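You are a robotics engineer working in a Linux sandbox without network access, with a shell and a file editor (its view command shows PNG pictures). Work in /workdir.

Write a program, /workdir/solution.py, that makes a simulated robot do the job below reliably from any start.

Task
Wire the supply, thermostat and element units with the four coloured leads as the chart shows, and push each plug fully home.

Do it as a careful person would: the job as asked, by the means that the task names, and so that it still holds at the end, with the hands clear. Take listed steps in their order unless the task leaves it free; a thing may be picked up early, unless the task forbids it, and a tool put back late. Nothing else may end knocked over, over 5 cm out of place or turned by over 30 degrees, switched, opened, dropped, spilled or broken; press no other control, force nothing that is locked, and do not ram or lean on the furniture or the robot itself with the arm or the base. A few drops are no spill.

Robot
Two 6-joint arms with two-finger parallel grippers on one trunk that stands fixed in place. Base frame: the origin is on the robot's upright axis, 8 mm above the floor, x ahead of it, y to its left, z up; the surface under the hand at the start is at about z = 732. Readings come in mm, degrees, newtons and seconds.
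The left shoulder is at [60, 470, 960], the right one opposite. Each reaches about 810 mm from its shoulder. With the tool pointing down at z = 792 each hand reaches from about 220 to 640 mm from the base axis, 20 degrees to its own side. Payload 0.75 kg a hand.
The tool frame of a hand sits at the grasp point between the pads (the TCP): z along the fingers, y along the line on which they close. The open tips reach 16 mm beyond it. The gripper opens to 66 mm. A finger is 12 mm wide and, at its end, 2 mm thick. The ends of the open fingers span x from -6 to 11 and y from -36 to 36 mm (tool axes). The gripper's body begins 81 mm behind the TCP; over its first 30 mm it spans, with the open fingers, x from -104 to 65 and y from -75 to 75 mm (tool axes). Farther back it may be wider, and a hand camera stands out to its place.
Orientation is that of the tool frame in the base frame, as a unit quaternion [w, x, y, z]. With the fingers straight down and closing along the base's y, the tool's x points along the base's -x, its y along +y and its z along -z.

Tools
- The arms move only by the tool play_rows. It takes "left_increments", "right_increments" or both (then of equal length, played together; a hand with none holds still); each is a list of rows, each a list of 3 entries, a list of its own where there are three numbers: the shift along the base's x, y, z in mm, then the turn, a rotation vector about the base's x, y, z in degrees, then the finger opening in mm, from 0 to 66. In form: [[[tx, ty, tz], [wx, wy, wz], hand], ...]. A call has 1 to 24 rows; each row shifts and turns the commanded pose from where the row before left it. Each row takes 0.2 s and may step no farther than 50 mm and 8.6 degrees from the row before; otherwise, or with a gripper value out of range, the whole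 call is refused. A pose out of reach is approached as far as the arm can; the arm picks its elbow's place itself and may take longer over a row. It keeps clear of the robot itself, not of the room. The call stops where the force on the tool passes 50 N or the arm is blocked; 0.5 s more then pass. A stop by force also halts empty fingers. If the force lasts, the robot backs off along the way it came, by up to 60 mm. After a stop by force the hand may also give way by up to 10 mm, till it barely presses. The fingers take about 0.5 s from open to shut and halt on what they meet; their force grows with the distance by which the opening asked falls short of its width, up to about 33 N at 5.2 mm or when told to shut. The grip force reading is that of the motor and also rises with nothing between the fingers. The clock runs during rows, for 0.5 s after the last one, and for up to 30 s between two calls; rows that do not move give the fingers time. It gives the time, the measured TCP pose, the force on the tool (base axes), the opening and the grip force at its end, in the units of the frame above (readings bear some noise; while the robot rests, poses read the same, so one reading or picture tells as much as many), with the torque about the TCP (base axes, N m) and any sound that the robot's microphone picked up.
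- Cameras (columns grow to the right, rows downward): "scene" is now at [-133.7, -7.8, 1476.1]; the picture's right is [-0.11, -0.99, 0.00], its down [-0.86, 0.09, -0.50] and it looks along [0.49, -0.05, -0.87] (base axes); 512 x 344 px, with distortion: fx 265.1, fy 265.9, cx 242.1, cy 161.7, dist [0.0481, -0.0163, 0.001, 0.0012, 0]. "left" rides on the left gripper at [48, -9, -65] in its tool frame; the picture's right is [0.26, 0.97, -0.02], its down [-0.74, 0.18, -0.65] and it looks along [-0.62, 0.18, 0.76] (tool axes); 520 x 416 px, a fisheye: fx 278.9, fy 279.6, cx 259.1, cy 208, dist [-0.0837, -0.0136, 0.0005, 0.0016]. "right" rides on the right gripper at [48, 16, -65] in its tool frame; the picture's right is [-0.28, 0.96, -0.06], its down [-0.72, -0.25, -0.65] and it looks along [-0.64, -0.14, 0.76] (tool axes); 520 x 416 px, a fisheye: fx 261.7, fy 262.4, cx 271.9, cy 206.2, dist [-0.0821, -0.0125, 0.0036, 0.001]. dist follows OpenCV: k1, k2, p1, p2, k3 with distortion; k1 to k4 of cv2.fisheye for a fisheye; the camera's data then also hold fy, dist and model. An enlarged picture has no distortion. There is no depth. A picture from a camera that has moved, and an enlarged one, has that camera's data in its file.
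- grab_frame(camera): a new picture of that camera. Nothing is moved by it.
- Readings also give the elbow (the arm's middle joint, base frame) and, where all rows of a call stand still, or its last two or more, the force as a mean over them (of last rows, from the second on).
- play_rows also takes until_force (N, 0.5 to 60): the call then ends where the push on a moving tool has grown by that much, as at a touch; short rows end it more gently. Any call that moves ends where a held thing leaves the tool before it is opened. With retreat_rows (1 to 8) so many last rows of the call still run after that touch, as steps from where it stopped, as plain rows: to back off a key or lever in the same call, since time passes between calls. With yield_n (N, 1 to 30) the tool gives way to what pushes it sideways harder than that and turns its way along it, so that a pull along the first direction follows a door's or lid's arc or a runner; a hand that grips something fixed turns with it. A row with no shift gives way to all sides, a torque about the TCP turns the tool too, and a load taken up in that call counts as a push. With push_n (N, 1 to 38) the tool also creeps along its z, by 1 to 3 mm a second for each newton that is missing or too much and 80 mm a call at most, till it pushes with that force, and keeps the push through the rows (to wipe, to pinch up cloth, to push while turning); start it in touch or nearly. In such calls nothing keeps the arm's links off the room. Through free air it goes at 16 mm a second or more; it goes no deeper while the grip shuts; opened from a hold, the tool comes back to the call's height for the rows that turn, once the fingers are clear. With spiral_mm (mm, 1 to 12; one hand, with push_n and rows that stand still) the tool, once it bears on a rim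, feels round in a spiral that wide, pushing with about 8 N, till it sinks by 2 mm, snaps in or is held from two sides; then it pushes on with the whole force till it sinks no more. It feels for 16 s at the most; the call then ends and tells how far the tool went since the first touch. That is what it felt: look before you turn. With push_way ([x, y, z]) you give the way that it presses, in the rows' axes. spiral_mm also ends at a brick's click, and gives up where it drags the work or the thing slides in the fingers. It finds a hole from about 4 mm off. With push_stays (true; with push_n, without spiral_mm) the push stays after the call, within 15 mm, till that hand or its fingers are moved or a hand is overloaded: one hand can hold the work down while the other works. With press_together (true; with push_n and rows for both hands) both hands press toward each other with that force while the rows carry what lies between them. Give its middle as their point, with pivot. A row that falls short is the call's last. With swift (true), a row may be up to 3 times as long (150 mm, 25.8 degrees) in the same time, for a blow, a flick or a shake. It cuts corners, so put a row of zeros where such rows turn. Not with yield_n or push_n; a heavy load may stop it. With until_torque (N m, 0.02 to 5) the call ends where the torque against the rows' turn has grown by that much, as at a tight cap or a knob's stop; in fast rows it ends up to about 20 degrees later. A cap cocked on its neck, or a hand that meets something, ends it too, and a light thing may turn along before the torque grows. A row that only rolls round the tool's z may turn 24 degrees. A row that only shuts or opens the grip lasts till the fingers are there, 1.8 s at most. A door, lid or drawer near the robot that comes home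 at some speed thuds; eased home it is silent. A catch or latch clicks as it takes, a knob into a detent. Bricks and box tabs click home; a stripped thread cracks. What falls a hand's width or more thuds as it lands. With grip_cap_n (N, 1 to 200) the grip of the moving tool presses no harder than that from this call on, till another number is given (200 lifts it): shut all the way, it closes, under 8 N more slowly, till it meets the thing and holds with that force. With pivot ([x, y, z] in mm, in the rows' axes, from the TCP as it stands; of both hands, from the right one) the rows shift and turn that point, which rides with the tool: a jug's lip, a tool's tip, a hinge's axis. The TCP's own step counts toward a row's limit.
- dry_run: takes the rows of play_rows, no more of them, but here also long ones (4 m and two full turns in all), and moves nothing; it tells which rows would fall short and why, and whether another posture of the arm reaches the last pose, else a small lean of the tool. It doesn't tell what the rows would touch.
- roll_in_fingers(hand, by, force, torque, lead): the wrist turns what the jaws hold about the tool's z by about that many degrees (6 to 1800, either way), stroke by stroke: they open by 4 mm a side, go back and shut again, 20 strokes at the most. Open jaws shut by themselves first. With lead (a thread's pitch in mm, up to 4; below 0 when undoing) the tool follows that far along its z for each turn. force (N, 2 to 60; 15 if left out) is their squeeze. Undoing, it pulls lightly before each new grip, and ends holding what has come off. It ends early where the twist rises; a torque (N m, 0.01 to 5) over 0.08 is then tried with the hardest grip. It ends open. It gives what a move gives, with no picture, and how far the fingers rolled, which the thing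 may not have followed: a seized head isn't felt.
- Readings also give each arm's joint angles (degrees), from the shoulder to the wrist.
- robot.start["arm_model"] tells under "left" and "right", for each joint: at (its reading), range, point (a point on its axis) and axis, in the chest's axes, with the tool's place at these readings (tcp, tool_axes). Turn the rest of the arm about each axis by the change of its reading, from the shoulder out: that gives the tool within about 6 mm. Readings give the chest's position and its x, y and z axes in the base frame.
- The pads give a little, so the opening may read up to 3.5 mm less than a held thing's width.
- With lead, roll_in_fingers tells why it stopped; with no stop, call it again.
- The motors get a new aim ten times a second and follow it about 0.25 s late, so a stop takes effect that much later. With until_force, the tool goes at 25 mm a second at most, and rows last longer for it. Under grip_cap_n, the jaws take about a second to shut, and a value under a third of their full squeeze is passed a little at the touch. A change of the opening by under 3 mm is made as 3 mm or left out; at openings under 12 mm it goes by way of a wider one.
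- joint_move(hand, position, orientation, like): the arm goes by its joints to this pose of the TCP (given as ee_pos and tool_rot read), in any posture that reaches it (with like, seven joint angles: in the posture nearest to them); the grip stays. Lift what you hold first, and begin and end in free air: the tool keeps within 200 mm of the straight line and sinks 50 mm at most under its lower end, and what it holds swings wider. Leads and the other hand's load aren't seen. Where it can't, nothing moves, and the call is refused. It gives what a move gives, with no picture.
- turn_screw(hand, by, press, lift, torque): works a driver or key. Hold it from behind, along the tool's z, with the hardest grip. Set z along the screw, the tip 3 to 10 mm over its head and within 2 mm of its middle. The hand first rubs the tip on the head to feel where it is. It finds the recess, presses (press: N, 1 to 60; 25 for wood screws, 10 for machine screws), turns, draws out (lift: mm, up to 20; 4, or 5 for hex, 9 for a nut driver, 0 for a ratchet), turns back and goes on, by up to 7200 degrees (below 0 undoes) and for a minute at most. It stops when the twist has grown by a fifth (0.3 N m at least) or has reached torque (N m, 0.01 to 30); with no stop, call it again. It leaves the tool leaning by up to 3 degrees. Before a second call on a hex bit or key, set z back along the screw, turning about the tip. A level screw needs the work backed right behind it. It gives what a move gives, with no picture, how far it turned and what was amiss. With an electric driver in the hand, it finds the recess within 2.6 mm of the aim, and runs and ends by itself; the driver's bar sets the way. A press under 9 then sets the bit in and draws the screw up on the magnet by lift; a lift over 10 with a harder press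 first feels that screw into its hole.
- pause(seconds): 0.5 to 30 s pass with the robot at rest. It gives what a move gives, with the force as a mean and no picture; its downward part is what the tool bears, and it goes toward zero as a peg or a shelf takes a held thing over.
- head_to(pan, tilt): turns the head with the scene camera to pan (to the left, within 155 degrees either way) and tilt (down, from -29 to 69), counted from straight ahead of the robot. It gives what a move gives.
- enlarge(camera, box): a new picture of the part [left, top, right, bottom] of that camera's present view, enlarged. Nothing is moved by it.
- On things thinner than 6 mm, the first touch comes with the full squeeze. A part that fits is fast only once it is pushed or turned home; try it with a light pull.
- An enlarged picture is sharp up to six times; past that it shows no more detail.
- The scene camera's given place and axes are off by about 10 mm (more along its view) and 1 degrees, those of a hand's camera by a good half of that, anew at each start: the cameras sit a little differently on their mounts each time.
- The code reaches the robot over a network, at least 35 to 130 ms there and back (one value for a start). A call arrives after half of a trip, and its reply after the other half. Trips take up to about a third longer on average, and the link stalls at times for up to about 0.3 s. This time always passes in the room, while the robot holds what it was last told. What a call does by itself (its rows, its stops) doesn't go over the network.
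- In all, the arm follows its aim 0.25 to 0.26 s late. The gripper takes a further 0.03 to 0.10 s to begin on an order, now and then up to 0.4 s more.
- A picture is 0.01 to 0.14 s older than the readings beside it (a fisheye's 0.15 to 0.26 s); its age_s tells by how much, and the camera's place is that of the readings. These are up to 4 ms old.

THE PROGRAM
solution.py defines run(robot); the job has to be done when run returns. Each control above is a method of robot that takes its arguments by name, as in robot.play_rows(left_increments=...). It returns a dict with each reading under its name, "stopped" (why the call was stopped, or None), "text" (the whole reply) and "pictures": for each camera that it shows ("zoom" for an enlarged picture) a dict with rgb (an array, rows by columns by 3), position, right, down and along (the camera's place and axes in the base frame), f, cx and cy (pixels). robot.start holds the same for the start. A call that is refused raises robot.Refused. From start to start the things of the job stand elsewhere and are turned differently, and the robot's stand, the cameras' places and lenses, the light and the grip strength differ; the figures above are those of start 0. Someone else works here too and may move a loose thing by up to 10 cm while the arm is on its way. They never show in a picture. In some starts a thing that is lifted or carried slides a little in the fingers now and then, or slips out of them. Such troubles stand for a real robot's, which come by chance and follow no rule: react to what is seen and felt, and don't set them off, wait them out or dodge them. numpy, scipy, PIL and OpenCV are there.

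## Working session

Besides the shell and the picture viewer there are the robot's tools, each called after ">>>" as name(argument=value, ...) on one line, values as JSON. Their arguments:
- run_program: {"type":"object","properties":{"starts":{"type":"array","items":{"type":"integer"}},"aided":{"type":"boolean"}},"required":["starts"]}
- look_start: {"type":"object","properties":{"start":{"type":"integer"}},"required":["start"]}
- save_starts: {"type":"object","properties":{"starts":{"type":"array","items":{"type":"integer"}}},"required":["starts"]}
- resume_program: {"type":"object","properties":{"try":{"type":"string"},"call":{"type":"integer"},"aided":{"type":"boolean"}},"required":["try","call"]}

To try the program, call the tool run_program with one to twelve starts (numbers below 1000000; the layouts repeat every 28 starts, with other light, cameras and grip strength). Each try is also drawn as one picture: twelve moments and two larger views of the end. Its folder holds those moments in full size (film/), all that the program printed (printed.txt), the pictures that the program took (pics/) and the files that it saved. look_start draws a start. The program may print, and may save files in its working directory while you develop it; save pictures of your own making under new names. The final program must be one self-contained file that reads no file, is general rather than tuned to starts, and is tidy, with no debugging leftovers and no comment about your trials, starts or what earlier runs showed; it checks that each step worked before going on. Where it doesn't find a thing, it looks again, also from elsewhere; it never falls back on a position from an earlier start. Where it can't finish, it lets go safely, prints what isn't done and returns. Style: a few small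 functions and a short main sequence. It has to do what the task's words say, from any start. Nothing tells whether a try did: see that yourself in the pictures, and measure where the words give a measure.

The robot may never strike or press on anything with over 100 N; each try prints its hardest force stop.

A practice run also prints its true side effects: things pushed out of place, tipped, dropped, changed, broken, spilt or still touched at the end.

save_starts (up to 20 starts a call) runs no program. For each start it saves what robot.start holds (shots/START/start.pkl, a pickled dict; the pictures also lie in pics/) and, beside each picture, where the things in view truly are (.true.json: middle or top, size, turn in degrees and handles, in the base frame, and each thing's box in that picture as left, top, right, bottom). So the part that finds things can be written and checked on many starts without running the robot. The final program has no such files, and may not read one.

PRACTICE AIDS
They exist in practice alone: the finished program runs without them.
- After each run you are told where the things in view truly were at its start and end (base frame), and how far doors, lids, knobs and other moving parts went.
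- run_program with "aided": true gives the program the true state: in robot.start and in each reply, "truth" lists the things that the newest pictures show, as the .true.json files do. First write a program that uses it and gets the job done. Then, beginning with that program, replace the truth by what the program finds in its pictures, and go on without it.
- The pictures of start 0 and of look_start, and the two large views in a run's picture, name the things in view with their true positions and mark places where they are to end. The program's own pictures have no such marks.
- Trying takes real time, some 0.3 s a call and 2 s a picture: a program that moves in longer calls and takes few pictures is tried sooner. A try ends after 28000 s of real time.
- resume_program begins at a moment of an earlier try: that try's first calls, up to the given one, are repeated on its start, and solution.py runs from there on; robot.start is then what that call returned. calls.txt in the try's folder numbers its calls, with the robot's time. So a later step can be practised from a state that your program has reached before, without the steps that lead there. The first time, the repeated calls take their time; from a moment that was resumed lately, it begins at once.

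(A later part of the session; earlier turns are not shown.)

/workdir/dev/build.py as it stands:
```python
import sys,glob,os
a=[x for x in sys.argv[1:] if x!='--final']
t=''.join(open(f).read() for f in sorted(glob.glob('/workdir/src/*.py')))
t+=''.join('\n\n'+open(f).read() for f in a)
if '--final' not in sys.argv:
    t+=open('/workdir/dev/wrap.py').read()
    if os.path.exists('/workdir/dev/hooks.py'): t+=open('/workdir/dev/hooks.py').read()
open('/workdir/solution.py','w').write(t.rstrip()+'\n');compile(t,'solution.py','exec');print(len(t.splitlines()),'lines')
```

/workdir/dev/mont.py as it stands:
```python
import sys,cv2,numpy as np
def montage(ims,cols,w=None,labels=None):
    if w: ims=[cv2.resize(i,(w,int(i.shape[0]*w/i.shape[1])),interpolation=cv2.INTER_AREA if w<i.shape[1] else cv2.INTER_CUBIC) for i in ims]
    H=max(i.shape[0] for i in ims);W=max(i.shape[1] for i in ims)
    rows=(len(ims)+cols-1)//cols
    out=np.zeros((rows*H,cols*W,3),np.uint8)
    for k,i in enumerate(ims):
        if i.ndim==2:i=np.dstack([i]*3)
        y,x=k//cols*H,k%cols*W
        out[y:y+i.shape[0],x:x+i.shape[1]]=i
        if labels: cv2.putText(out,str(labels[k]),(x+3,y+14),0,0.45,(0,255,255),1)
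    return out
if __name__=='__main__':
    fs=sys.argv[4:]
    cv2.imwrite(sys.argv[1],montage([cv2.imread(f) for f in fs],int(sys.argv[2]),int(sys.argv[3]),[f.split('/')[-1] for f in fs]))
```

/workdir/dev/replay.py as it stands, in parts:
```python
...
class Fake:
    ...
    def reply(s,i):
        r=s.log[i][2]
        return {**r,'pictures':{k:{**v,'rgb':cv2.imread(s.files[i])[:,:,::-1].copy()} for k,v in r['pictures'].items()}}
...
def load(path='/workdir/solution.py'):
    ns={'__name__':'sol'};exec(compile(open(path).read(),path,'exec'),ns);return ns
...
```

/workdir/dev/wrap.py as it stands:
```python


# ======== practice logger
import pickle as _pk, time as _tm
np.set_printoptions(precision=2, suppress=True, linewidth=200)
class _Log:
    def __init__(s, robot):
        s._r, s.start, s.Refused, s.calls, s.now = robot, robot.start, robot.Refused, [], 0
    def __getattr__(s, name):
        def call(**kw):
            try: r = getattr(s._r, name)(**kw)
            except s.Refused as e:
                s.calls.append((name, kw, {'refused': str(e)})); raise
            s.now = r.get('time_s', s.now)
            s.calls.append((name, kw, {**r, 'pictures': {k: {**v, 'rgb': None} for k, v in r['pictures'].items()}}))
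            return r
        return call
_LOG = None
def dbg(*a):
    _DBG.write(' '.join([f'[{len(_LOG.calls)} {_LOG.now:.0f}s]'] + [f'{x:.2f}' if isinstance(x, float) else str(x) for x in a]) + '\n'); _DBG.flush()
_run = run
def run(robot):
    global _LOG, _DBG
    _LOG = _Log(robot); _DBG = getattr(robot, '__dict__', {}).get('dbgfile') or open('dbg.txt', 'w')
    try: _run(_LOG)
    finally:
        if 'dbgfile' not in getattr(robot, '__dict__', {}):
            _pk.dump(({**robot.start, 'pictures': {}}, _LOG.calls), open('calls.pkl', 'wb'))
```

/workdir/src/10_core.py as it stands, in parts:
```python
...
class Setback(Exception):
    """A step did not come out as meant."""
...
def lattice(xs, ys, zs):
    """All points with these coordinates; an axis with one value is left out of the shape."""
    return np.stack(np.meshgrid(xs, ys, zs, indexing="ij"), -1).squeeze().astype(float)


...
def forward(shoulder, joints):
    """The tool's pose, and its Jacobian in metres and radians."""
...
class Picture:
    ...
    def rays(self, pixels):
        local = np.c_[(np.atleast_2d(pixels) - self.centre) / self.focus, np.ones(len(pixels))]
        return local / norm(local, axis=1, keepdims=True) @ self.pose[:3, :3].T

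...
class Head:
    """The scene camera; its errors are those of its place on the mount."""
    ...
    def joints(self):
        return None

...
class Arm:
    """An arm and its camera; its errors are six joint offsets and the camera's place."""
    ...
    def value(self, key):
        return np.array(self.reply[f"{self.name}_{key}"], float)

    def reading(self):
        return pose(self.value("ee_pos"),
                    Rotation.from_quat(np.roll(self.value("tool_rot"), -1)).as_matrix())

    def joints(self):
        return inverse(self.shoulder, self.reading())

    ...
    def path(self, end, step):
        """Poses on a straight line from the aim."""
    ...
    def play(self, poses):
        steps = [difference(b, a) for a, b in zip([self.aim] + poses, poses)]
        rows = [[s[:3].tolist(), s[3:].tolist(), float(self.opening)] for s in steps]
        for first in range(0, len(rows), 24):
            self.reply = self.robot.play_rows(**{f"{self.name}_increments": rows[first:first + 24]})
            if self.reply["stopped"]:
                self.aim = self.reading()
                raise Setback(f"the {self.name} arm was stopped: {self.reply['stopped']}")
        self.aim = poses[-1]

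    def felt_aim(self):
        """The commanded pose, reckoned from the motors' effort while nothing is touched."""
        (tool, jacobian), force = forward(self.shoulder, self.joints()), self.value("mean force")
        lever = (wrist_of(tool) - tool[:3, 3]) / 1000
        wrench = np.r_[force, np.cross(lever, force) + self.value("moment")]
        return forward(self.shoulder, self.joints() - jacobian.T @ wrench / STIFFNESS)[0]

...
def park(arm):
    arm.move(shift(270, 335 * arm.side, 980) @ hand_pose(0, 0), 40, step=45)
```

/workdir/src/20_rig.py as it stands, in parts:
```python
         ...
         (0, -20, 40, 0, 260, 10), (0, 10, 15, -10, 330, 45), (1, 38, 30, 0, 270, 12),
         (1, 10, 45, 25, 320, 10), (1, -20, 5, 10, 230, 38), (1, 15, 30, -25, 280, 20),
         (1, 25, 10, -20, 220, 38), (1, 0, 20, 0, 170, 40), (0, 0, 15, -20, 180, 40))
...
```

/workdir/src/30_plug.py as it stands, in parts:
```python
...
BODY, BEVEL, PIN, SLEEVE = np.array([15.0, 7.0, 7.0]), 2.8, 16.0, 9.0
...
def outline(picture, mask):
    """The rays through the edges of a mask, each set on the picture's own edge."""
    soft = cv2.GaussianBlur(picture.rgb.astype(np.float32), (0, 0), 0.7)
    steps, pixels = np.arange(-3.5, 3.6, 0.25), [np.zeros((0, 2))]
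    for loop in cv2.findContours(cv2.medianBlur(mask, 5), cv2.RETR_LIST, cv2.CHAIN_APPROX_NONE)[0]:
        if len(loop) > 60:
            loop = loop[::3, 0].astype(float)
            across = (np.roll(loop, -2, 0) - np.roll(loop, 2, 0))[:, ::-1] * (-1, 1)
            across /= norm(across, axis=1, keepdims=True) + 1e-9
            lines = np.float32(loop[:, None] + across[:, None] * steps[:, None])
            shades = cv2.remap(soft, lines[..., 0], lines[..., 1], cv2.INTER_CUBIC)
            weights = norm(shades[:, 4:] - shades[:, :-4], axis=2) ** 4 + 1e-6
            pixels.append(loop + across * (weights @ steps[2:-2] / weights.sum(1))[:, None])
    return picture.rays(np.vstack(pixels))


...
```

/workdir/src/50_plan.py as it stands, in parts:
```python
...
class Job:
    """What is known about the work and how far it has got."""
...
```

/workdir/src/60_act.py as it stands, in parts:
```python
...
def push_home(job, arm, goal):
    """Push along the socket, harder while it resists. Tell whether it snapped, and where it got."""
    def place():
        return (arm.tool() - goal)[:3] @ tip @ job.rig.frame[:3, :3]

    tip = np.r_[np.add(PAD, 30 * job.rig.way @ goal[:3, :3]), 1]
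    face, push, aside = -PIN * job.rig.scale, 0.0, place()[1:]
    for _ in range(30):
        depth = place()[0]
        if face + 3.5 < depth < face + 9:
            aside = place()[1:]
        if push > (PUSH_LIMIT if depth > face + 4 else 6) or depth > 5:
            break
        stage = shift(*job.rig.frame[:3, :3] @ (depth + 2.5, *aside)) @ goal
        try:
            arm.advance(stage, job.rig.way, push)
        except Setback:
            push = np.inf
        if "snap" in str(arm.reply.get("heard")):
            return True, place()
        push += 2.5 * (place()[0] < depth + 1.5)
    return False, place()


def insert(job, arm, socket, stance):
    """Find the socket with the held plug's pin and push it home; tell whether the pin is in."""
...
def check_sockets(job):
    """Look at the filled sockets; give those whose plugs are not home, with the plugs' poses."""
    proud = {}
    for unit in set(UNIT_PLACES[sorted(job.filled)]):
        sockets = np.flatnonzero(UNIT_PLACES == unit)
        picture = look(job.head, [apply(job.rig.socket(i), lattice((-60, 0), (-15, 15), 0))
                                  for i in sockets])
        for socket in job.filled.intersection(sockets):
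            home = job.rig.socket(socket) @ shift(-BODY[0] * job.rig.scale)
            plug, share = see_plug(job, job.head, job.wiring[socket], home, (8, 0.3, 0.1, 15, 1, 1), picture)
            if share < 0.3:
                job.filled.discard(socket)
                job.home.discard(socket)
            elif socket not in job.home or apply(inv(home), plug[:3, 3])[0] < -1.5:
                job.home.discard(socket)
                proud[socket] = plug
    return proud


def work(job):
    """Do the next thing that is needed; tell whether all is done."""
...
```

View /workdir/view/m.png

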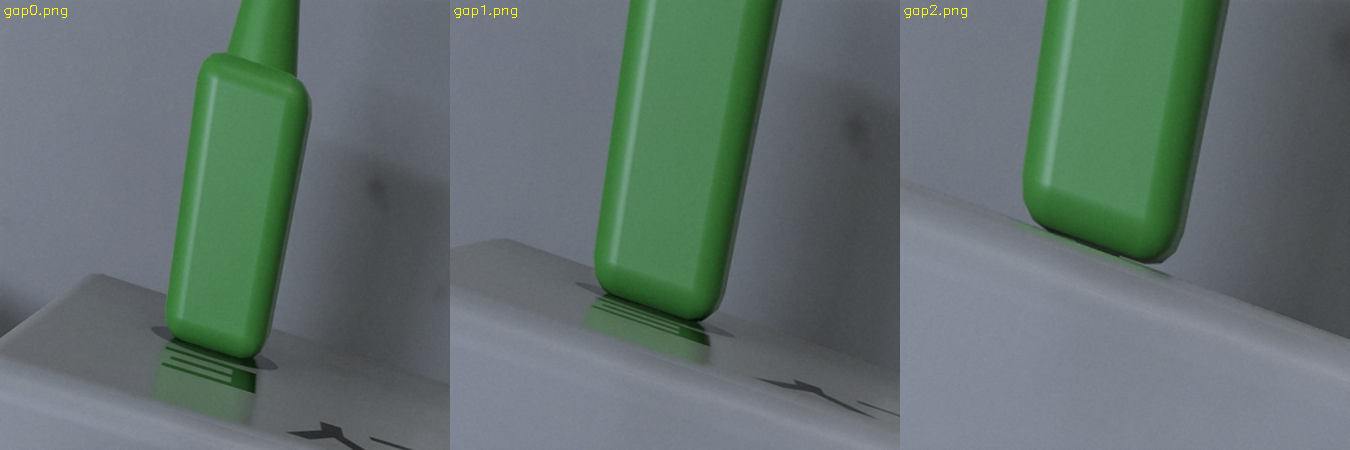

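```bash
cd /workdir && python3 - <<'E'
import pickle
st,c=pickle.load(open('/workdir/runs/015_start12/calls.pkl','rb'))
for i in range(372,379): print(i+1,[sum(r[0][k] for r in c[i][1]['left_increments']) for k in range(3)],[sum(r[1][k] for r in c[i][1]['left_increments']) for k in range(3)])
E
sed -n '/\[372 /,/\[379 /p' runs/015_start12/dbg.txt; sed -n '376,380p' runs/015_start12/calls.txt | cut -c1-100
cat > dev/e10.py <<'E'
def run(robot):
    print(robot.start['left_ee_pos'])
    for k in range(4):
        r=robot.play_rows(left_increments=[[[3.2,2.2,1.1],[-.08,-.2,.25],0]]*2)
        print(r['left_ee_pos'],r['left_ft_force'],r.get('heard'),r['stopped'])
        if r['stopped']: break
E
python3 dev/build.py dev/e10.py
```

```text
373 [2.708188292189334, -0.17072409771638775, 0.01517108702898895] [-0.0020804917916512054, -0.0014021367116979744, -0.00037850536121045934]
374 [2.0017508052325184, -0.03731147290822889, 0.01213322805392636] [-0.0015924343033106195, -0.001077940062928687, -0.000564018430846927]
375 [6.243598030507883, 3.7633379665937667, 2.262983831653969] [-0.18619468826511645, -0.3902140641667331, 0.4458332307835507]
376 [5.847602640212131, 3.8599287246691176, 2.280489688304442] [-0.18107680368894583, -0.39290694563517453, 0.44645958468691443]
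377 [6.127041726493985, 3.9573347701653887, 2.301789364783076] [-0.17626658723827884, -0.39671250404975217, 0.44714269260407724]
378 [6.637867097972503, 4.076172873214844, 2.330290211569377] [-0.17118109731966974, -0.40214805288407374, 0.44826905106546033]
379 [-34.75959221469077, -24.666207768387565, -8.784096297207384] [0.5650590585441284, 2.3714736120522715, -2.3759228414185545]
[372 385s]    adv 5.00 [ 0.28 -0.34  0.19  0.18  0.3   0.28] [-18.3  15.    2.4] 
[373 386s]    adv 5.00 [-0.42 -0.28  0.18  0.26  0.3   0.42] [-19.8  17.3   2.9] 
[374 386s]    adv 5.00 [-1.63 -0.47  0.47  0.21  0.28  0.64] [-22.9  18.7   6. ] 
[375 387s]    adv 7.50 [-1.94 -0.43  0.47  0.13  0.54  0.52] [-21.   14.5   6.5] 
[376 388s]    adv 10.00 [-1.58 -0.3   0.27 -0.01  0.64  0.61] [-25.7  19.4   5.1] 
[377 389s]    adv 12.50 [-1.06 -0.27  0.28 -0.01  0.53  0.61] [-29.7  19.8   4. ] 
[378 390s]   HEARD snap None
[378 390s]    adv 15.00 [-0.58 -0.21  0.38 -0.09  0.4   0.46] [-29.7  19.2   2.6] snap
[378 390s] push_home True [-1.36  0.12  0.21]
[380 392s]    grip 23.00 23.40
[384 398s] see_plug scene brown [ 0.12  0.1  -0.   -1.54  0.24 -0.31] 0.79
[384 398s] see_plug scene red [ 1.7   0.04  0.   -4.94 -0.27 -0.36] 0.70
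[385 398s] see_plug scene brown [ 0.22 -0.13 -0.    2.45  0.58  0.04] 0.79
[385 398s] see_plug scene blue [-0.36 -0.11 -0.    7.79  0.16  0.42] 0.57
[385 398s] see_plug scene green [-0.53 -0.12 -0.    4.38 -0.1   0.14] 0.63
[386 398s] see_plug scene blue [ 0.23  0.14 -0.01 -2.72  0.19 -0.58] 0.62
[386 398s] see_plug scene green [ 1.91 -0.05  0.   -3.72 -0.49 -0.37] 0.74
[388 398s] next_move ===== red 5 right DIRECT [ 258. -257.  755. -120.] z [ 0.45 -0.12 -0.88] cost 109
[391 406s] see_plug right red [-0.62  0.4  -0.21 -0.77  0.28 -0.4 ] 0.83
[391 406s] locate [ 3.99  0.01  0.    0.    0.   -0.4 ]
[393 409s]    adv 0.00 [ 0.46  1.05  1.27 -0.13 -0.11  0.08] [-0.6  0.5  3.8] 
[394 410s]    adv 0.00 [ 1.28  1.82  0.66 -0.02 -0.33  0.02] [-0.1  1.   3.5] 
[395 411s]    adv 0.00 [ 0.9   1.22  1.15  0.13 -0.38 -0.01] [0.8 2.2 5. ] 
[396 411s]    adv 0.00 [ 0.22  0.72  0.45  0.12 -0.38 -0.01] [1.5 1.5 4.5] 
[397 412s]    adv 0.00 [-0.37  0.22  0.14  0.14 -0.39  0.07] [1.8 1.3 4.4] 
[398 413s]    adv 0.00 [-0.96 -0.48  0.23  0.07 -0.27  0.12] [-1.5 -1.1  6.8] 
[399 414s]    grip 0 12.50
[399 414s] close_on [ 0.87  0.45 -0.27  0.1   0.25  0.09] 12.5
[402 422s] carry 12.5 [1.4  1.79 4.43]
[403 422s] see_plug right red [-0.45 -0.77  1.11 -0.35 -3.03  0.32] 0.38
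[405 424s]    adv 0.00 [-0.71  0.41 -0.2  -0.11  0.37 -0.13] [-9.3 -8.1  2.9] 
[406 425s]    adv 0.00 [ 0.08 -0.15 -0.    0.03  0.36 -0.21] [-9.2 -8.3  2.6] 
[407 426s]    adv 0.00 [-0.82 -0.94 -1.   -0.08  0.36 -0.23] [-7.9 -8.5  1.9] 
[408 426s]    adv 0.00 [-0.03 -0.41 -0.71 -0.1   0.35 -0.11] [-8.8 -9.1  3. ] 
[409 427s]    adv 0.00 [-0.74 -0.88 -0.51 -0.09  0.35 -0.11] [-8.9 -7.9  1.7] 
[410 428s]    adv 0.00 [-0.06  0.27  0.97 -0.08  0.37 -0.09] [-9.5 -7.9  3.4] 
[411 429s]    adv 0.00 [ 0.53 -0.01  0.17 -0.07  0.37 -0.09] [-9.5 -8.9  3. ] 
[412 430s]    adv 0.00 [-0.52  0.41 -0.6  -0.05  0.51 -0.09] [-9.5 -8.8  2.6] 
[413 430s]    adv 0.00 [-1.07  0.81 -0.2  -0.03  0.5  -0.2 ] [-11.   -9.3   3.3] 
[414 432s]    adv 2.50 [ 0.32 -0.39  0.87 -0.17  0.26 -0.09] [-12.2  -8.8   5.7] 
[415 432s]    adv 2.50 [-0.67  0.36  0.04  0.08  0.48 -0.64] [-16.4 -10.6   5.8] 
[416 433s]    adv 2.50 [-0.86  0.37  0.27  0.08  0.48 -0.63] [-16.1 -10.5   6. ] 
[417 434s]    adv 5.00 [-1.34  0.14  0.37  0.09  0.52 -0.05] [-17.7  -9.8   6.1] 
[418 435s]    adv 7.50 [-2.3   0.21  0.27  0.    0.63 -0.19] [-23.9 -13.2   6. ] 
[419 436s]    adv 10.00 [-2.28  0.23  0.27 -0.2   0.74 -0.35] [-24.6 -10.7   6.1] 
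[420 436s]    adv 12.50 [-2.22  0.34  0.27 -0.04  0.72 -0.55] [-24.9  -8.5   5.7] 
[421 437s]    adv 15.00 [-2.32  0.34  0.27 -0.15  0.72 -0.57] [-30.7 -13.2   4.2] 
[422 438s]    adv 17.50 [-2.09  0.32  0.17 -0.04  0.6  -0.55] [-30.4 -10.    4.3] 
[423 439s]    adv 20.00 [-1.94  0.15  0.07  0.05  0.73 -0.42] [-31.   -8.4   3.7] 
[424 440s]    adv 22.50 [-1.62  0.37  0.07  0.07  0.72 -0.52] [-36.8 -13.7   5.2] 
[425 441s]   HEARD None stopped in row 1 (right hand): the force on the tool passed its limit at 50 N (the readings are from after the stop); the commanded pose is now the measured one
[425 441s] push_home False [-3.41  0.02 -0.29]
[427 443s]    grip 23.00 23.40
[431 448s] see_plug scene brown [ 0.13  0.08 -0.   -1.47  0.25 -0.3 ] 0.78
[431 448s] see_plug scene red [ 1.85  0.04 -0.   -4.84 -0.21 -0.4 ] 0.72
[432 448s] see_plug scene brown [ 0.23 -0.12 -0.    2.26  0.58  0.08] 0.82
[432 448s] see_plug scene blue [-0.36 -0.12 -0.    8.08  0.15  0.4 ] 0.57
[432 448s] see_plug scene green [-0.76 -0.11 -0.    4.45  0.    0.13] 0.63
[433 448s] see_plug scene red [ -5.14  -0.02  -0.   -12.41   0.09  -0.6 ] 0.77
[433 448s] see_plug scene blue [ 0.22  0.12 -0.01 -2.83  0.18 -0.67] 0.62
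[433 448s] see_plug scene green [ 1.96 -0.04  0.   -3.63 -0.41 -0.22] 0.72
[436 455s]    adv 0.00 [-2.6  -1.94 -2.21 -0.25  0.4   0.15] [-4.4 -3.6  4.2] 
[437 456s]    adv 0.00 [-2.59 -1.95 -2.2  -0.37  0.51  0.11] [-8.2 -7.6  3.5] 
[438 456s]    adv 0.00 [-0.67 -0.37 -0.5  -0.25  0.4   0.15] [-9.3 -7.9  3.6] 
[439 457s]    adv 0.00 [-0.27  0.14 -1.29 -0.37  0.62  0.1 ] [-7.7 -7.8  4.1] 
[440 458s]    adv 0.00 [-0.35  0.22 -0.78 -0.4   0.63  0.2 ] [-8.5 -7.3  3.4] 
[441 459s]    adv 0.00 [ 0.07  0.5  -0.57 -0.4   0.62  0.2 ] [-8.2 -7.4  4.1] 
[442 460s]    grip 0 12.30
[442 460s] close_on [ 0.33  1.   -0.37 -0.21  0.37 -0.12] 12.3
[443 461s]    adv 0.00 [-2.19  0.52  0.19 -0.52  0.56 -0.28] [-18.  -14.3   6. ] 
[444 461s]    adv 2.50 [-2.26  0.55  0.19 -0.48  0.69 -0.41] [-18.3 -10.9   7.1] 
[445 462s]    adv 5.00 [-2.14  0.6   0.4  -0.34  1.01 -0.52] [-24.8 -15.1   5.1] 
[446 463s]    adv 7.50 [-2.23  0.61  0.4  -0.3   1.03 -0.64] [-24.4 -13.9   5.5] 
[447 464s]    adv 10.00 [-2.22  0.61  0.4  -0.3   1.03 -0.64] [-24.5 -11.3   5.1] 
[448 465s]    adv 12.50 [-1.72  0.19  0.19 -0.4   0.87 -0.76] [-32.  -16.2   5.5] 
[449 465s]    adv 15.00 [-1.55  0.32  0.2  -0.16  0.9  -0.71] [-31.5 -12.    5.2] 
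[450 466s]    adv 17.50 [-2.06  0.37  0.2  -0.16  1.01 -0.72] [-35.1 -12.8   6.1] 
[451 467s]    adv 20.00 [ 0.17  0.07  0.19 -0.15  0.9  -0.7 ] [-39.  -16.8   3. ] 
[452 468s]   HEARD snap None
[452 468s]    adv 20.00 [-1.08  0.2   0.09 -0.28  1.03 -0.63] [-38.1 -17.1   4.7] snap
[452 468s] push_home True [ 0.15 -0.28 -0.48]
[453 469s] press_again 5
[454 470s]    grip 23.00 23.40
[458 476s] see_plug scene brown [ 0.1   0.09 -0.   -1.65  0.12 -0.25] 0.78
[458 476s] see_plug scene red [ 1.64  0.07 -0.   -4.87 -0.28 -0.4 ] 0.72
[459 476s] see_plug scene brown [ 0.22 -0.12 -0.    2.19  0.58  0.07] 0.80
[459 476s] see_plug scene blue [-0.35 -0.12 -0.    8.06  0.14  0.39] 0.59
[459 476s] see_plug scene green [-0.75 -0.11 -0.    4.28 -0.01  0.15] 0.64
[460 476s] see_plug scene red [  0.02   0.29  -0.01 -12.99   0.    -0.62] 0.69
[460 476s] see_plug scene blue [ 0.22  0.15 -0.01 -2.65  0.21 -0.58] 0.61
[460 476s] see_plug scene green [ 1.85 -0.05  0.   -3.6  -0.42 -0.28] 0.75
376 388.0 s play_rows
377 388.8 s play_rows
378 389.8 s play_rows
379 391.2 s play_rows
380 392.2 s play_rows
1110 lines
```

>>> resume_program(try="015_start12", call=378)

```text
start 12: the program ran to its end; ended at 393 s after 3 calls; force stops 1, the hardest at 50 N; side effects: rig blue lead a is still touched; picture: runs/018_start12/film.png
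truly, at the start (base frame, mm): blue lead middle [313.0, -99.0, 750.0]; blue plug middle [286.0, 138.0, 754.0], turned -38.0 degrees; blue plug middle [306.0, -330.0, 754.0], turned -40.0 degrees; red lead middle [314.0, -65.0, 752.0]; red plug middle [336.0, 100.0, 754.0], turned 67.0 degrees; red plug middle [277.0, -226.0, 754.0], turned -134.0 degrees; green lead middle [356.0, -54.0, 750.0]; green plug middle [384.0, 187.0, 754.0], turned -6.0 degrees; green plug middle [351.0, -298.0, 754.0], turned -85.0 degrees; brown lead middle [390.0, -23.0, 750.0]; brown plug middle [408.0, 170.0, 754.0], turned -13.0 degrees; brown plug middle [432.0, -210.0, 754.0], turned -129.0 degrees; wiring chart middle [747.0, -60.0, 889.0], turned -94.0 degrees
truly, at the end (base frame, mm): blue lead middle [414.0, -76.0, 769.0]; blue plug middle [520.0, 85.0, 791.0], turned 88.0 degrees; blue plug middle [504.0, -245.0, 791.0], turned -152.0 degrees; red lead middle [363.0, -151.0, 764.0]; red plug middle [511.0, -104.0, 791.0], turned -45.0 degrees; red plug middle [254.0, -267.0, 754.0], turned 129.0 degrees; green lead middle [413.0, -118.0, 767.0]; green plug middle [516.0, 41.0, 791.0], turned -25.0 degrees; green plug middle [502.0, -288.0, 791.0], turned 26.0 degrees; brown lead middle [422.0, 42.0, 768.0]; brown plug middle [522.0, 128.0, 791.0], turned -114.0 degrees; brown plug middle [513.0, -56.0, 791.0], turned -131.0 degrees; wiring chart middle [747.0, -60.0, 889.0], turned -94.0 degrees; nut tub lid middle [648.0, 432.0, 606.0], turned 124.0 degrees; nut tub middle [648.0, 432.0, 571.0], turned 124.0 degrees
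[509.0, 84.7, 804.0]
[510.0, 84.6, 803.7] [-30.3, 15.8, 4.4] None None
[510.2, 84.5, 803.7] [-33.5, 18.3, 4.3] None None
[509.9, 84.6, 803.8] [-4.3, 4.1, 2.2] None stopped in row 2 (left hand): the force on the tool passed its limit at 50 N (the readings are from after the stop); the commanded pose is now the measured one
```

```bash
cd /workdir && cat > dev/e10.py <<'E'
def run(robot):
    print(robot.start['left_ee_pos'])
    for k in range(8):
        r=robot.play_rows(left_increments=[[[1.6,1.1,.55],[-.04,-.1,.125],0]]*4,until_force=60)
        print(r['left_ee_pos'],r['left_ft_force'],r.get('heard'),r['stopped'])
        if r['stopped']: break
E
python3 dev/build.py dev/e10.py
```

```text
1110 lines
```

>>> resume_program(try="015_start12", call=378)

```text
start 12: the program ran to its end; ended at 394 s after 3 calls; force stops 1, the hardest at 50 N; side effects: rig blue lead a is still touched; picture: runs/019_start12/film.png
truly, at the start (base frame, mm): blue lead middle [313.0, -99.0, 750.0]; blue plug middle [286.0, 138.0, 754.0], turned -38.0 degrees; blue plug middle [306.0, -330.0, 754.0], turned -40.0 degrees; red lead middle [314.0, -65.0, 752.0]; red plug middle [336.0, 100.0, 754.0], turned 67.0 degrees; red plug middle [277.0, -226.0, 754.0], turned -134.0 degrees; green lead middle [356.0, -54.0, 750.0]; green plug middle [384.0, 187.0, 754.0], turned -6.0 degrees; green plug middle [351.0, -298.0, 754.0], turned -85.0 degrees; brown lead middle [390.0, -23.0, 750.0]; brown plug middle [408.0, 170.0, 754.0], turned -13.0 degrees; brown plug middle [432.0, -210.0, 754.0], turned -129.0 degrees; wiring chart middle [747.0, -60.0, 889.0], turned -94.0 degrees
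truly, at the end (base frame, mm): blue lead middle [414.0, -76.0, 769.0]; blue plug middle [520.0, 85.0, 791.0], turned 88.0 degrees; blue plug middle [504.0, -245.0, 791.0], turned -152.0 degrees; red lead middle [363.0, -151.0, 764.0]; red plug middle [511.0, -104.0, 791.0], turned -45.0 degrees; red plug middle [254.0, -267.0, 754.0], turned 129.0 degrees; green lead middle [413.0, -118.0, 767.0]; green plug middle [516.0, 41.0, 791.0], turned -25.0 degrees; green plug middle [502.0, -288.0, 791.0], turned 26.0 degrees; brown lead middle [422.0, 42.0, 768.0]; brown plug middle [522.0, 128.0, 791.0], turned -114.0 degrees; brown plug middle [513.0, -56.0, 791.0], turned -131.0 degrees; wiring chart middle [747.0, -60.0, 889.0], turned -94.0 degrees; nut tub lid middle [648.0, 432.0, 606.0], turned 124.0 degrees; nut tub middle [648.0, 432.0, 571.0], turned 124.0 degrees
[509.0, 84.7, 804.0]
[510.1, 84.5, 803.7] [-31.5, 16.7, 5.0] None None
[510.2, 84.5, 803.7] [-39.3, 25.4, 3.9] None None
[509.9, 84.7, 803.8] [-4.5, 3.6, 2.1] None stopped in row 3 (left hand): the force on the tool passed its limit at 50 N (the readings are from after the stop); the commanded pose is now the measured one
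```

```bash
cd /workdir && python3 dev/t20.py runs/015_start0 116,142; python3 - <<'E'
import pickle
st,c=pickle.load(open('/workdir/runs/015_start0/calls.pkl','rb'))
for i,(n,k,r) in enumerate(c[:150]):
    if n=='enlarge' and k['camera']=='scene':
        p=r['pictures']['zoom'];print(i+1,k,{a:b for a,b in p.items() if a!='rgb'})
E
```

```text
end
7 {'camera': 'scene', 'box': [133, 138, 350, 168]} {'position': array([-1.2030e+02, -1.0000e-01,  1.4906e+03]), 'right': array([-0.0013, -1.    ,  0.    ]), 'down': array([-0.7657,  0.001 , -0.6432]), 'along': array([ 0.6432, -0.0008, -0.7657]), 'f': 630.2, 'cx': 257.7, 'cy': 193.3, 'age_s': 0.049}
8 {'camera': 'scene', 'box': [155, 147, 200, 177]} {'position': array([-1.2030e+02, -1.0000e-01,  1.4906e+03]), 'right': array([-0.0013, -1.    ,  0.    ]), 'down': array([-0.7657,  0.001 , -0.6432]), 'along': array([ 0.6432, -0.0008, -0.7657]), 'f': 3037.8, 'cx': 994.3, 'cy': 169.3, 'age_s': 0.049}
9 {'camera': 'scene', 'box': [208, 146, 239, 176]} {'position': array([-1.2030e+02, -1.0000e-01,  1.4906e+03]), 'right': array([-0.0013, -1.    ,  0.    ]), 'down': array([-0.7657,  0.001 , -0.6432]), 'along': array([ 0.6432, -0.0008, -0.7657]), 'f': 3061.6, 'cx': 470.5, 'cy': 180.9, 'age_s': 0.056}
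10 {'camera': 'scene', 'box': [249, 143, 291, 173]} {'position': array([-1.2030e+02, -1.0000e-01,  1.4906e+03]), 'right': array([-0.0013, -1.    ,  0.    ]), 'down': array([-0.7657,  0.001 , -0.6432]), 'along': array([ 0.6432, -0.0008, -0.7657]), 'f': 3061.6, 'cx': -65.6, 'cy': 215.5, 'age_s': 0.03}
72 {'camera': 'scene', 'box': [136, 57, 301, 99]} {'position': array([-1.2030e+02, -1.0000e-01,  1.4906e+03]), 'right': array([-0.0013, -1.    ,  0.    ]), 'down': array([-0.7657,  0.001 , -0.6432]), 'along': array([ 0.6432, -0.0008, -0.7657]), 'f': 828.2, 'cx': 328.8, 'cy': 431.8, 'age_s': 0.032}
73 {'camera': 'scene', 'box': [225, 134, 337, 234]} {'position': array([-1.2030e+02, -1.0000e-01,  1.4906e+03]), 'right': array([-0.0013, -1.    ,  0.    ]), 'down': array([-0.7657,  0.001 , -0.6432]), 'along': array([ 0.6432, -0.0008, -0.7657]), 'f': 922.1, 'cx': 121.8, 'cy': 95.9, 'age_s': 0.049}
74 {'camera': 'scene', 'box': [113, 137, 227, 237]} {'position': array([-1.2030e+02, -1.0000e-01,  1.4906e+03]), 'right': array([-0.0013, -1.    ,  0.    ]), 'down': array([-0.7657,  0.001 , -0.6432]), 'along': array([ 0.6432, -0.0008, -0.7657]), 'f': 922.9, 'cx': 504.9, 'cy': 85.5, 'age_s': 0.053}
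75 {'camera': 'scene', 'box': [225, 134, 337, 234]} {'position': array([-1.2030e+02, -1.0000e-01,  1.4906e+03]), 'right': array([-0.0013, -1.    ,  0.    ]), 'down': array([-0.7657,  0.001 , -0.6432]), 'along': array([ 0.6432, -0.0008, -0.7657]), 'f': 922.1, 'cx': 121.8, 'cy': 95.9, 'age_s': 0.044}
76 {'camera': 'scene', 'box': [113, 137, 227, 237]} {'position': array([-1.2030e+02, -1.0000e-01,  1.4906e+03]), 'right': array([-0.0013, -1.    ,  0.    ]), 'down': array([-0.7657,  0.001 , -0.6432]), 'along': array([ 0.6432, -0.0008, -0.7657]), 'f': 922.9, 'cx': 504.9, 'cy': 85.5, 'age_s': 0.037}
116 {'camera': 'scene', 'box': [159, 153, 195, 183]} {'position': array([-1.2030e+02, -1.0000e-01,  1.4906e+03]), 'right': array([-0.0013, -1.    ,  0.    ]), 'down': array([-0.7657,  0.001 , -0.6432]), 'along': array([ 0.6432, -0.0008, -0.7657]), 'f': 3070.2, 'cx': 1007.4, 'cy': 100.3, 'age_s': 0.04}
142 {'camera': 'scene', 'box': [159, 153, 195, 183]} {'position': array([-1.2030e+02, -1.0000e-01,  1.4906e+03]), 'right': array([-0.0013, -1.    ,  0.    ]), 'down': array([-0.7657,  0.001 , -0.6432]), 'along': array([ 0.6432, -0.0008, -0.7657]), 'f': 3070.2, 'cx': 1007.4, 'cy': 100.3, 'age_s': 0.026}
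```

View /workdir/view/m.png

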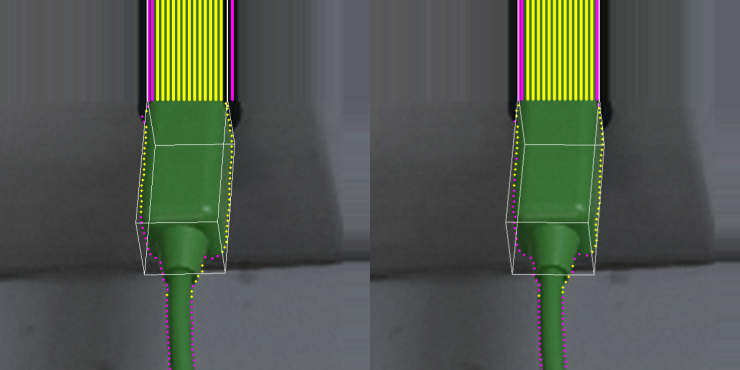

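```bash
cd /workdir
cat > dev/sub.py <<'E'
def sub(p,*pairs):
    p='/workdir/src/'+p;t=open(p).read()
    for a,b in zip(pairs[::2],pairs[1::2]):
        assert t.count(a)==1,(t.count(a),a)
        t=t.replace(a,b)
    open(p,'w').write(t)
E
python3 - <<'E'
import sys;sys.path.insert(0,'dev')
from sub import sub
sub('10_core.py','''            if self.reply["stopped"]:
                self.aim = self.reading()
                raise Setback(f"the {self.name} arm was stopped: {self.reply['stopped']}")
''','''            if self.reply["stopped"] or "out of reach" in self.reply["text"]:
                self.aim = self.reading()
                raise Setback(self.reply["stopped"] or f"the {self.name} arm fell short")
''','''        (tool, jacobian), force = forward(self.shoulder, self.joints()), self.value("mean force")
''','''        tool, jacobian = forward(self.shoulder, self.joints())
        force = self.reply.get(f"{self.name}_mean force", self.value("ft_force"))
''')
sub('20_rig.py','(1, 15, 30, -25, 280, 20)','(1, 15, 25, -22, 270, 24)')
sub('30_plug.py','''    return picture.rays(np.vstack(pixels))
''','''    pixels = np.vstack(pixels)
    return picture.rays(pixels[np.all((pixels > 4) & (pixels + 5 < mask.shape[::-1]), axis=1)])
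''')
sub('60_act.py','''        if "snap" in str(arm.reply.get("heard")):
            return True, place()
        push += 2.5 * (place()[0] < depth + 1.5)
    return False, place()
''','''        if snapped and place()[0] < depth + 0.7:
            break
        snapped = snapped or "snap" in str(arm.reply.get("heard"))
        push += 2.5 * (place()[0] < depth + 1.5)
    return snapped, place()
''','face, push, aside = -PIN * job.rig.scale, 0.0, place()[1:]','face, push, aside, snapped = -PIN * job.rig.scale, 0.0, place()[1:], False',
'lattice((-60, 0), (-15, 15), 0)','lattice((-60, 0), (-15, 15), (-10, 20))','[0] < -1.5:','[0] < -2.5:',
'''def run(robot):
    arms = [Arm(robot, "left"), Arm(robot, "right")]
    for arm in arms:
        park(arm)
    job = Job(Head(robot), arms)
    if any(work(job) for _ in range(16)):
''','''def run(robot):
    arms = [Arm(robot, "left"), Arm(robot, "right")]
    for arm in arms:
        park(arm)
    job = Job(Head(robot), arms)
    if any(work(job) for _ in range(18)):
''')
E
python3 dev/t19.py | sed -n 9,10p; python3 dev/build.py
```

```text
8 (1, 15, 25, -22, 270, 24) [ 18.  41. 419. 274.]
9 (1, 25, 10, -20, 220, 38) [ 21.  28. 477. 338.]
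1105 lines
```

>>> run_program(starts=[0,1,2,3,4,5,6,7])

```text
start 0: the program ran to its end; ended at 796 s after 694 calls; force stops 1, the hardest at 50 N; side effects: none; picture: runs/020_start0/film.png
truly, at the start (base frame, mm): blue lead middle [295.0, 122.0, 735.0]; blue plug middle [251.0, 347.0, 739.0], turned -70.0 degrees; blue plug middle [244.0, -112.0, 739.0], turned -121.0 degrees; red lead middle [440.0, 188.0, 736.0]; red plug middle [435.0, 353.0, 739.0], turned -48.0 degrees; red plug middle [477.0, 29.0, 739.0], turned -163.0 degrees; green lead middle [357.0, 37.0, 735.0]; green plug middle [358.0, 275.0, 739.0], turned -10.0 degrees; green plug middle [290.0, -189.0, 739.0], turned -75.0 degrees; brown lead middle [415.0, -71.0, 737.0]; brown plug middle [395.0, 98.0, 739.0], turned -81.0 degrees; brown plug middle [537.0, -220.0, 739.0], turned -103.0 degrees; wiring chart middle [731.0, 56.0, 866.0], turned -85.0 degrees
truly, at the end (base frame, mm): blue lead middle [415.0, 45.0, 767.0]; blue plug middle [493.0, 227.0, 777.0], turned 93.0 degrees; blue plug middle [513.0, -102.0, 777.0], turned 86.0 degrees; red lead middle [439.0, 15.0, 772.0]; red plug middle [505.0, 38.0, 777.0], turned -86.0 degrees; red plug middle [511.0, -57.0, 777.0], turned -88.0 degrees; green lead middle [423.0, -6.0, 761.0]; green plug middle [496.0, 183.0, 777.0], turned -1.0 degrees; green plug middle [516.0, -147.0, 777.0], turned 96.0 degrees; brown lead middle [430.0, 135.0, 769.0]; brown plug middle [491.0, 272.0, 777.0], turned 93.0 degrees; brown plug middle [502.0, 87.0, 777.0], turned -124.0 degrees
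Trying again: the red lead no longer lies where it was seen.
Trying again: the red lead no longer lies where it was seen.
Trying again: the fingers did not close on what they should.
Trying again: the red lead no longer lies where it was seen.
Trying again: the fingers did not close on what they should.
Trying again: the red lead no longer lies where it was seen.
Not home:

start 1: the program ran to its end; ended at 643 s after 557 calls; force stops 0; side effects: none; picture: runs/020_start1/film.png
truly, at the start (base frame, mm): blue lead middle [228.0, -90.0, 744.0]; blue plug middle [219.0, 131.0, 748.0], turned -62.0 degrees; blue plug middle [248.0, -327.0, 748.0], turned -133.0 degrees; red lead middle [276.0, 18.0, 745.0]; red plug middle [300.0, 169.0, 748.0], turned -121.0 degrees; red plug middle [329.0, -132.0, 748.0], turned -150.0 degrees; green lead middle [453.0, 1.0, 745.0]; green plug middle [475.0, 238.0, 748.0], turned -114.0 degrees; green plug middle [433.0, -222.0, 748.0], turned -50.0 degrees; brown lead middle [405.0, -153.0, 744.0]; brown plug middle [448.0, 37.0, 748.0], turned -141.0 degrees; brown plug middle [362.0, -343.0, 748.0], turned -101.0 degrees
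truly, at the end (base frame, mm): blue lead middle [228.0, -90.0, 744.0]; blue plug middle [219.0, 131.0, 748.0], turned -62.0 degrees; blue plug middle [248.0, -327.0, 748.0], turned -133.0 degrees; red lead middle [391.0, -125.0, 773.0]; red plug middle [485.0, -77.0, 783.0], turned -7.0 degrees; red plug middle [481.0, -177.0, 783.0], turned -170.0 degrees; green lead middle [388.0, -85.0, 760.0]; green plug middle [491.0, 69.0, 783.0], turned 80.0 degrees; green plug middle [477.0, -260.0, 783.0], turned 173.0 degrees; brown lead middle [343.0, 142.0, 758.0]; brown plug middle [494.0, 153.0, 783.0], turned -80.0 degrees; brown plug middle [330.0, 12.0, 748.0], turned -145.0 degrees; burnt heating element middle [676.0, 513.0, 986.0], turned -92.0 degrees
Trying again: the brown lead no longer lies where it was seen.
Trying again: the brown lead no longer lies where it was seen.
Trying again: the fingers did not close on what they should.
Trying again: the fingers did not close on what they should.
Trying again: the brown lead no longer lies where it was seen.
Trying again: the brown lead no longer lies where it was seen.
Trying again: the left arm fell short.
Trying again: the brown lead no longer lies where it was seen.
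Not home: supply N, thermostat IN, element N

start 2: the program ran to its end; ended at 636 s after 580 calls; force stops 0; side effects: none; picture: runs/020_start2/film.png
truly, at the start (base frame, mm): blue lead middle [220.0, 27.0, 737.0]; blue plug middle [294.0, 231.0, 741.0], turned -77.0 degrees; blue plug middle [249.0, -212.0, 741.0], turned -121.0 degrees; red lead middle [273.0, 18.0, 737.0]; red plug middle [317.0, 166.0, 741.0], turned -64.0 degrees; red plug middle [288.0, -143.0, 741.0], turned -129.0 degrees; green lead middle [348.0, 57.0, 737.0]; green plug middle [421.0, 291.0, 741.0], turned -164.0 degrees; green plug middle [297.0, -178.0, 741.0], turned -53.0 degrees; brown lead middle [400.0, -79.0, 737.0]; brown plug middle [476.0, 88.0, 741.0], turned -150.0 degrees; brown plug middle [397.0, -267.0, 741.0], turned 7.0 degrees; wiring chart middle [739.0, -68.0, 875.0], turned -97.0 degrees
truly, at the end (base frame, mm): blue lead middle [389.0, -22.0, 755.0]; blue plug middle [491.0, 145.0, 778.0], turned -61.0 degrees; blue plug middle [482.0, -185.0, 779.0], turned 3.0 degrees; red lead middle [415.0, -55.0, 770.0]; red plug middle [486.0, -45.0, 778.0], turned -43.0 degrees; red plug middle [483.0, -141.0, 778.0], turned 161.0 degrees; green lead middle [392.0, -68.0, 751.0]; green plug middle [489.0, 100.0, 778.0], turned -19.0 degrees; green plug middle [481.0, -229.0, 778.0], turned -108.0 degrees; brown lead middle [395.0, 98.0, 754.0]; brown plug middle [492.0, 189.0, 778.0], turned -66.0 degrees; brown plug middle [487.0, 4.0, 778.0], turned 163.0 degrees
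Trying again: the brown lead no longer lies where it was seen.
Trying again: the brown lead no longer lies where it was seen.
All eight plugs are home.

start 3: the program ran to its end; ended at 611 s after 579 calls; force stops 0; side effects: none; picture: runs/020_start3/film.png
truly, at the start (base frame, mm): blue lead middle [254.0, 67.0, 753.0]; blue plug middle [301.0, 282.0, 757.0], turned -90.0 degrees; blue plug middle [250.0, -164.0, 757.0], turned -108.0 degrees; red lead middle [413.0, 125.0, 753.0]; red plug middle [407.0, 291.0, 757.0], turned -126.0 degrees; red plug middle [428.0, -40.0, 757.0], turned -81.0 degrees; green lead middle [339.0, 11.0, 753.0]; green plug middle [363.0, 234.0, 757.0], turned -65.0 degrees; green plug middle [304.0, -209.0, 757.0], turned -132.0 degrees; brown lead middle [395.0, -8.0, 754.0]; brown plug middle [443.0, 168.0, 757.0], turned -108.0 degrees; brown plug middle [385.0, -171.0, 757.0], turned -57.0 degrees; wiring chart middle [707.0, -117.0, 889.0], turned -96.0 degrees
truly, at the end (base frame, mm): blue lead middle [387.0, 25.0, 774.0]; blue plug middle [502.0, 178.0, 793.0], turned -60.0 degrees; blue plug middle [470.0, -150.0, 793.0], turned 85.0 degrees; red lead middle [389.0, -45.0, 774.0]; red plug middle [484.0, -10.0, 793.0], turned -80.0 degrees; red plug middle [474.0, -107.0, 793.0], turned -96.0 degrees; green lead middle [383.0, -22.0, 773.0]; green plug middle [498.0, 135.0, 793.0], turned 26.0 degrees; green plug middle [465.0, -193.0, 793.0], turned -149.0 degrees; brown lead middle [396.0, 99.0, 764.0]; brown plug middle [506.0, 222.0, 793.0], turned -92.0 degrees; brown plug middle [386.0, -79.0, 757.0], turned -15.0 degrees
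Trying again: the green lead no longer lies where it was seen.
Trying again: the green lead no longer lies where it was seen.
Trying again: the brown lead no longer lies where it was seen.
Trying again: the brown lead no longer lies where it was seen.
Trying again: the brown lead no longer lies where it was seen.
Trying again: the brown lead no longer lies where it was seen.
Trying again: the brown lead no longer lies where it was seen.
Trying again: the brown lead no longer lies where it was seen.
Trying again: the brown lead no longer lies where it was seen.
Not home: thermostat IN

start 4: the program ran to its end; ended at 505 s after 484 calls; force stops 0; side effects: none; picture: runs/020_start4/film.png
truly, at the start (base frame, mm): blue lead middle [326.0, -26.0, 743.0]; blue plug middle [271.0, 209.0, 745.0], turned 175.0 degrees; blue plug middle [291.0, -257.0, 745.0], turned -121.0 degrees; red lead middle [387.0, -72.0, 741.0]; red plug middle [361.0, 72.0, 745.0], turned 28.0 degrees; red plug middle [337.0, -211.0, 745.0], turned -180.0 degrees; green lead middle [423.0, -1.0, 741.0]; green plug middle [350.0, 234.0, 745.0], turned 7.0 degrees; green plug middle [496.0, -235.0, 745.0], turned -84.0 degrees; brown lead middle [509.0, 61.0, 741.0]; brown plug middle [468.0, 246.0, 745.0], turned -77.0 degrees; brown plug middle [484.0, -128.0, 745.0], turned -77.0 degrees
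truly, at the end (base frame, mm): blue lead middle [438.0, -42.0, 759.0]; blue plug middle [532.0, 131.0, 781.0], turned 95.0 degrees; blue plug middle [544.0, -199.0, 781.0], turned 94.0 degrees; red lead middle [454.0, -95.0, 763.0]; red plug middle [539.0, -58.0, 781.0], turned 62.0 degrees; red plug middle [542.0, -156.0, 781.0], turned 154.0 degrees; green lead middle [443.0, -82.0, 757.0]; green plug middle [533.0, 88.0, 781.0], turned 46.0 degrees; green plug middle [545.0, -242.0, 781.0], turned -89.0 degrees; brown lead middle [438.0, 81.0, 759.0]; brown plug middle [530.0, 174.0, 781.0], turned -85.0 degrees; brown plug middle [537.0, -10.0, 781.0], turned -90.0 degrees
All eight plugs are home.

start 5: the program ran to its end; ended at 739 s after 666 calls; force stops 0; side effects: none; picture: runs/020_start5/film.png
truly, at the start (base frame, mm): blue lead middle [229.0, 48.0, 735.0]; blue plug middle [298.0, 271.0, 739.0], turned -126.0 degrees; blue plug middle [237.0, -194.0, 739.0], turned 14.0 degrees; red lead middle [324.0, 138.0, 737.0]; red plug middle [361.0, 296.0, 739.0], turned -74.0 degrees; red plug middle [244.0, -6.0, 739.0], turned 162.0 degrees; green lead middle [301.0, -27.0, 735.0]; green plug middle [339.0, 216.0, 739.0], turned 56.0 degrees; green plug middle [263.0, -271.0, 739.0], turned -125.0 degrees; brown lead middle [358.0, 17.0, 735.0]; brown plug middle [445.0, 186.0, 739.0], turned 176.0 degrees; brown plug middle [308.0, -167.0, 739.0], turned -90.0 degrees
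truly, at the end (base frame, mm): blue lead middle [271.0, 183.0, 720.0]; blue plug middle [490.0, 160.0, 776.0], turned 89.0 degrees; blue plug middle [166.0, 197.0, 546.0], turned 141.0 degrees; red lead middle [343.0, 12.0, 749.0]; red plug middle [489.0, -29.0, 776.0], turned -88.0 degrees; red plug middle [245.0, -15.0, 741.0], turned -34.0 degrees; green lead middle [392.0, -49.0, 751.0]; green plug middle [490.0, 116.0, 776.0], turned 58.0 degrees; green plug middle [487.0, -214.0, 776.0], turned 92.0 degrees; brown lead middle [396.0, 114.0, 755.0]; brown plug middle [491.0, 204.0, 776.0], turned -87.0 degrees; brown plug middle [489.0, 19.0, 776.0], turned -98.0 degrees
Trying again: the brown lead no longer lies where it was seen.
Trying again: the brown lead no longer lies where it was seen.
Trying again: the brown lead no longer lies where it was seen.
Trying again: the fingers did not close on what they should.
Trying again: the fingers did not close on what they should.
Trying again: the fingers did not close on what they should.
Not home: element L, element N

start 6: the program ran to its end; ended at 685 s after 625 calls; force stops 0; side effects: none; picture: runs/020_start6/film.png
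truly, at the start (base frame, mm): blue lead middle [320.0, 35.0, 752.0]; blue plug middle [318.0, 274.0, 755.0], turned -48.0 degrees; blue plug middle [250.0, -196.0, 755.0], turned -105.0 degrees; red lead middle [362.0, 28.0, 752.0]; red plug middle [363.0, 192.0, 755.0], turned -168.0 degrees; red plug middle [333.0, -134.0, 755.0], turned -52.0 degrees; green lead middle [424.0, 10.0, 753.0]; green plug middle [517.0, 221.0, 755.0], turned -150.0 degrees; green plug middle [329.0, -201.0, 755.0], turned -58.0 degrees; brown lead middle [434.0, 63.0, 752.0]; brown plug middle [399.0, 254.0, 755.0], turned -54.0 degrees; brown plug middle [461.0, -130.0, 755.0], turned 86.0 degrees
truly, at the end (base frame, mm): blue lead middle [454.0, 27.0, 767.0]; blue plug middle [547.0, 188.0, 791.0], turned -12.0 degrees; blue plug middle [540.0, -142.0, 791.0], turned 139.0 degrees; red lead middle [451.0, -45.0, 779.0]; red plug middle [543.0, 0.0, 791.0], turned -90.0 degrees; red plug middle [541.0, -100.0, 791.0], turned 85.0 degrees; green lead middle [446.0, -22.0, 772.0]; green plug middle [546.0, 146.0, 791.0], turned -91.0 degrees; green plug middle [539.0, -184.0, 791.0], turned -91.0 degrees; brown lead middle [451.0, 143.0, 769.0]; brown plug middle [548.0, 230.0, 791.0], turned 56.0 degrees; brown plug middle [544.0, 47.0, 791.0], turned 92.0 degrees
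Trying again: the fingers did not close on what they should.
Trying again: the green lead no longer lies where it was seen.
Trying again: the green lead no longer lies where it was seen.
Trying again: the green lead no longer lies where it was seen.
Trying again: the fingers did not close on what they should.
Trying again: the green lead no longer lies where it was seen.
All eight plugs are home.

start 7: the program ran to its end; ended at 765 s after 738 calls; force stops 0; side effects: none; picture: runs/020_start7/film.png
truly, at the start (base frame, mm): blue lead middle [219.0, 18.0, 746.0]; blue plug middle [235.0, 248.0, 750.0], turned -75.0 degrees; blue plug middle [234.0, -223.0, 750.0], turned -50.0 degrees; red lead middle [288.0, 53.0, 747.0]; red plug middle [246.0, 210.0, 750.0], turned -94.0 degrees; red plug middle [286.0, -110.0, 750.0], turned -103.0 degrees; green lead middle [394.0, -36.0, 746.0]; green plug middle [292.0, 161.0, 750.0], turned -91.0 degrees; green plug middle [391.0, -277.0, 750.0], turned -158.0 degrees; brown lead middle [448.0, -15.0, 746.0]; brown plug middle [447.0, 173.0, 750.0], turned -136.0 degrees; brown plug middle [420.0, -201.0, 750.0], turned -81.0 degrees
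truly, at the end (base frame, mm): blue lead middle [384.0, -8.0, 764.0]; blue plug middle [485.0, 159.0, 786.0], turned -77.0 degrees; blue plug middle [479.0, -170.0, 786.0], turned 174.0 degrees; red lead middle [390.0, -74.0, 774.0]; red plug middle [481.0, -29.0, 786.0], turned 110.0 degrees; red plug middle [480.0, -128.0, 786.0], turned -98.0 degrees; green lead middle [385.0, -48.0, 762.0]; green plug middle [484.0, 117.0, 786.0], turned -86.0 degrees; green plug middle [478.0, -213.0, 786.0], turned -148.0 degrees; brown lead middle [392.0, 119.0, 764.0]; brown plug middle [485.0, 202.0, 786.0], turned -15.0 degrees; brown plug middle [482.0, 18.0, 786.0], turned -158.0 degrees
All eight plugs are home.
```

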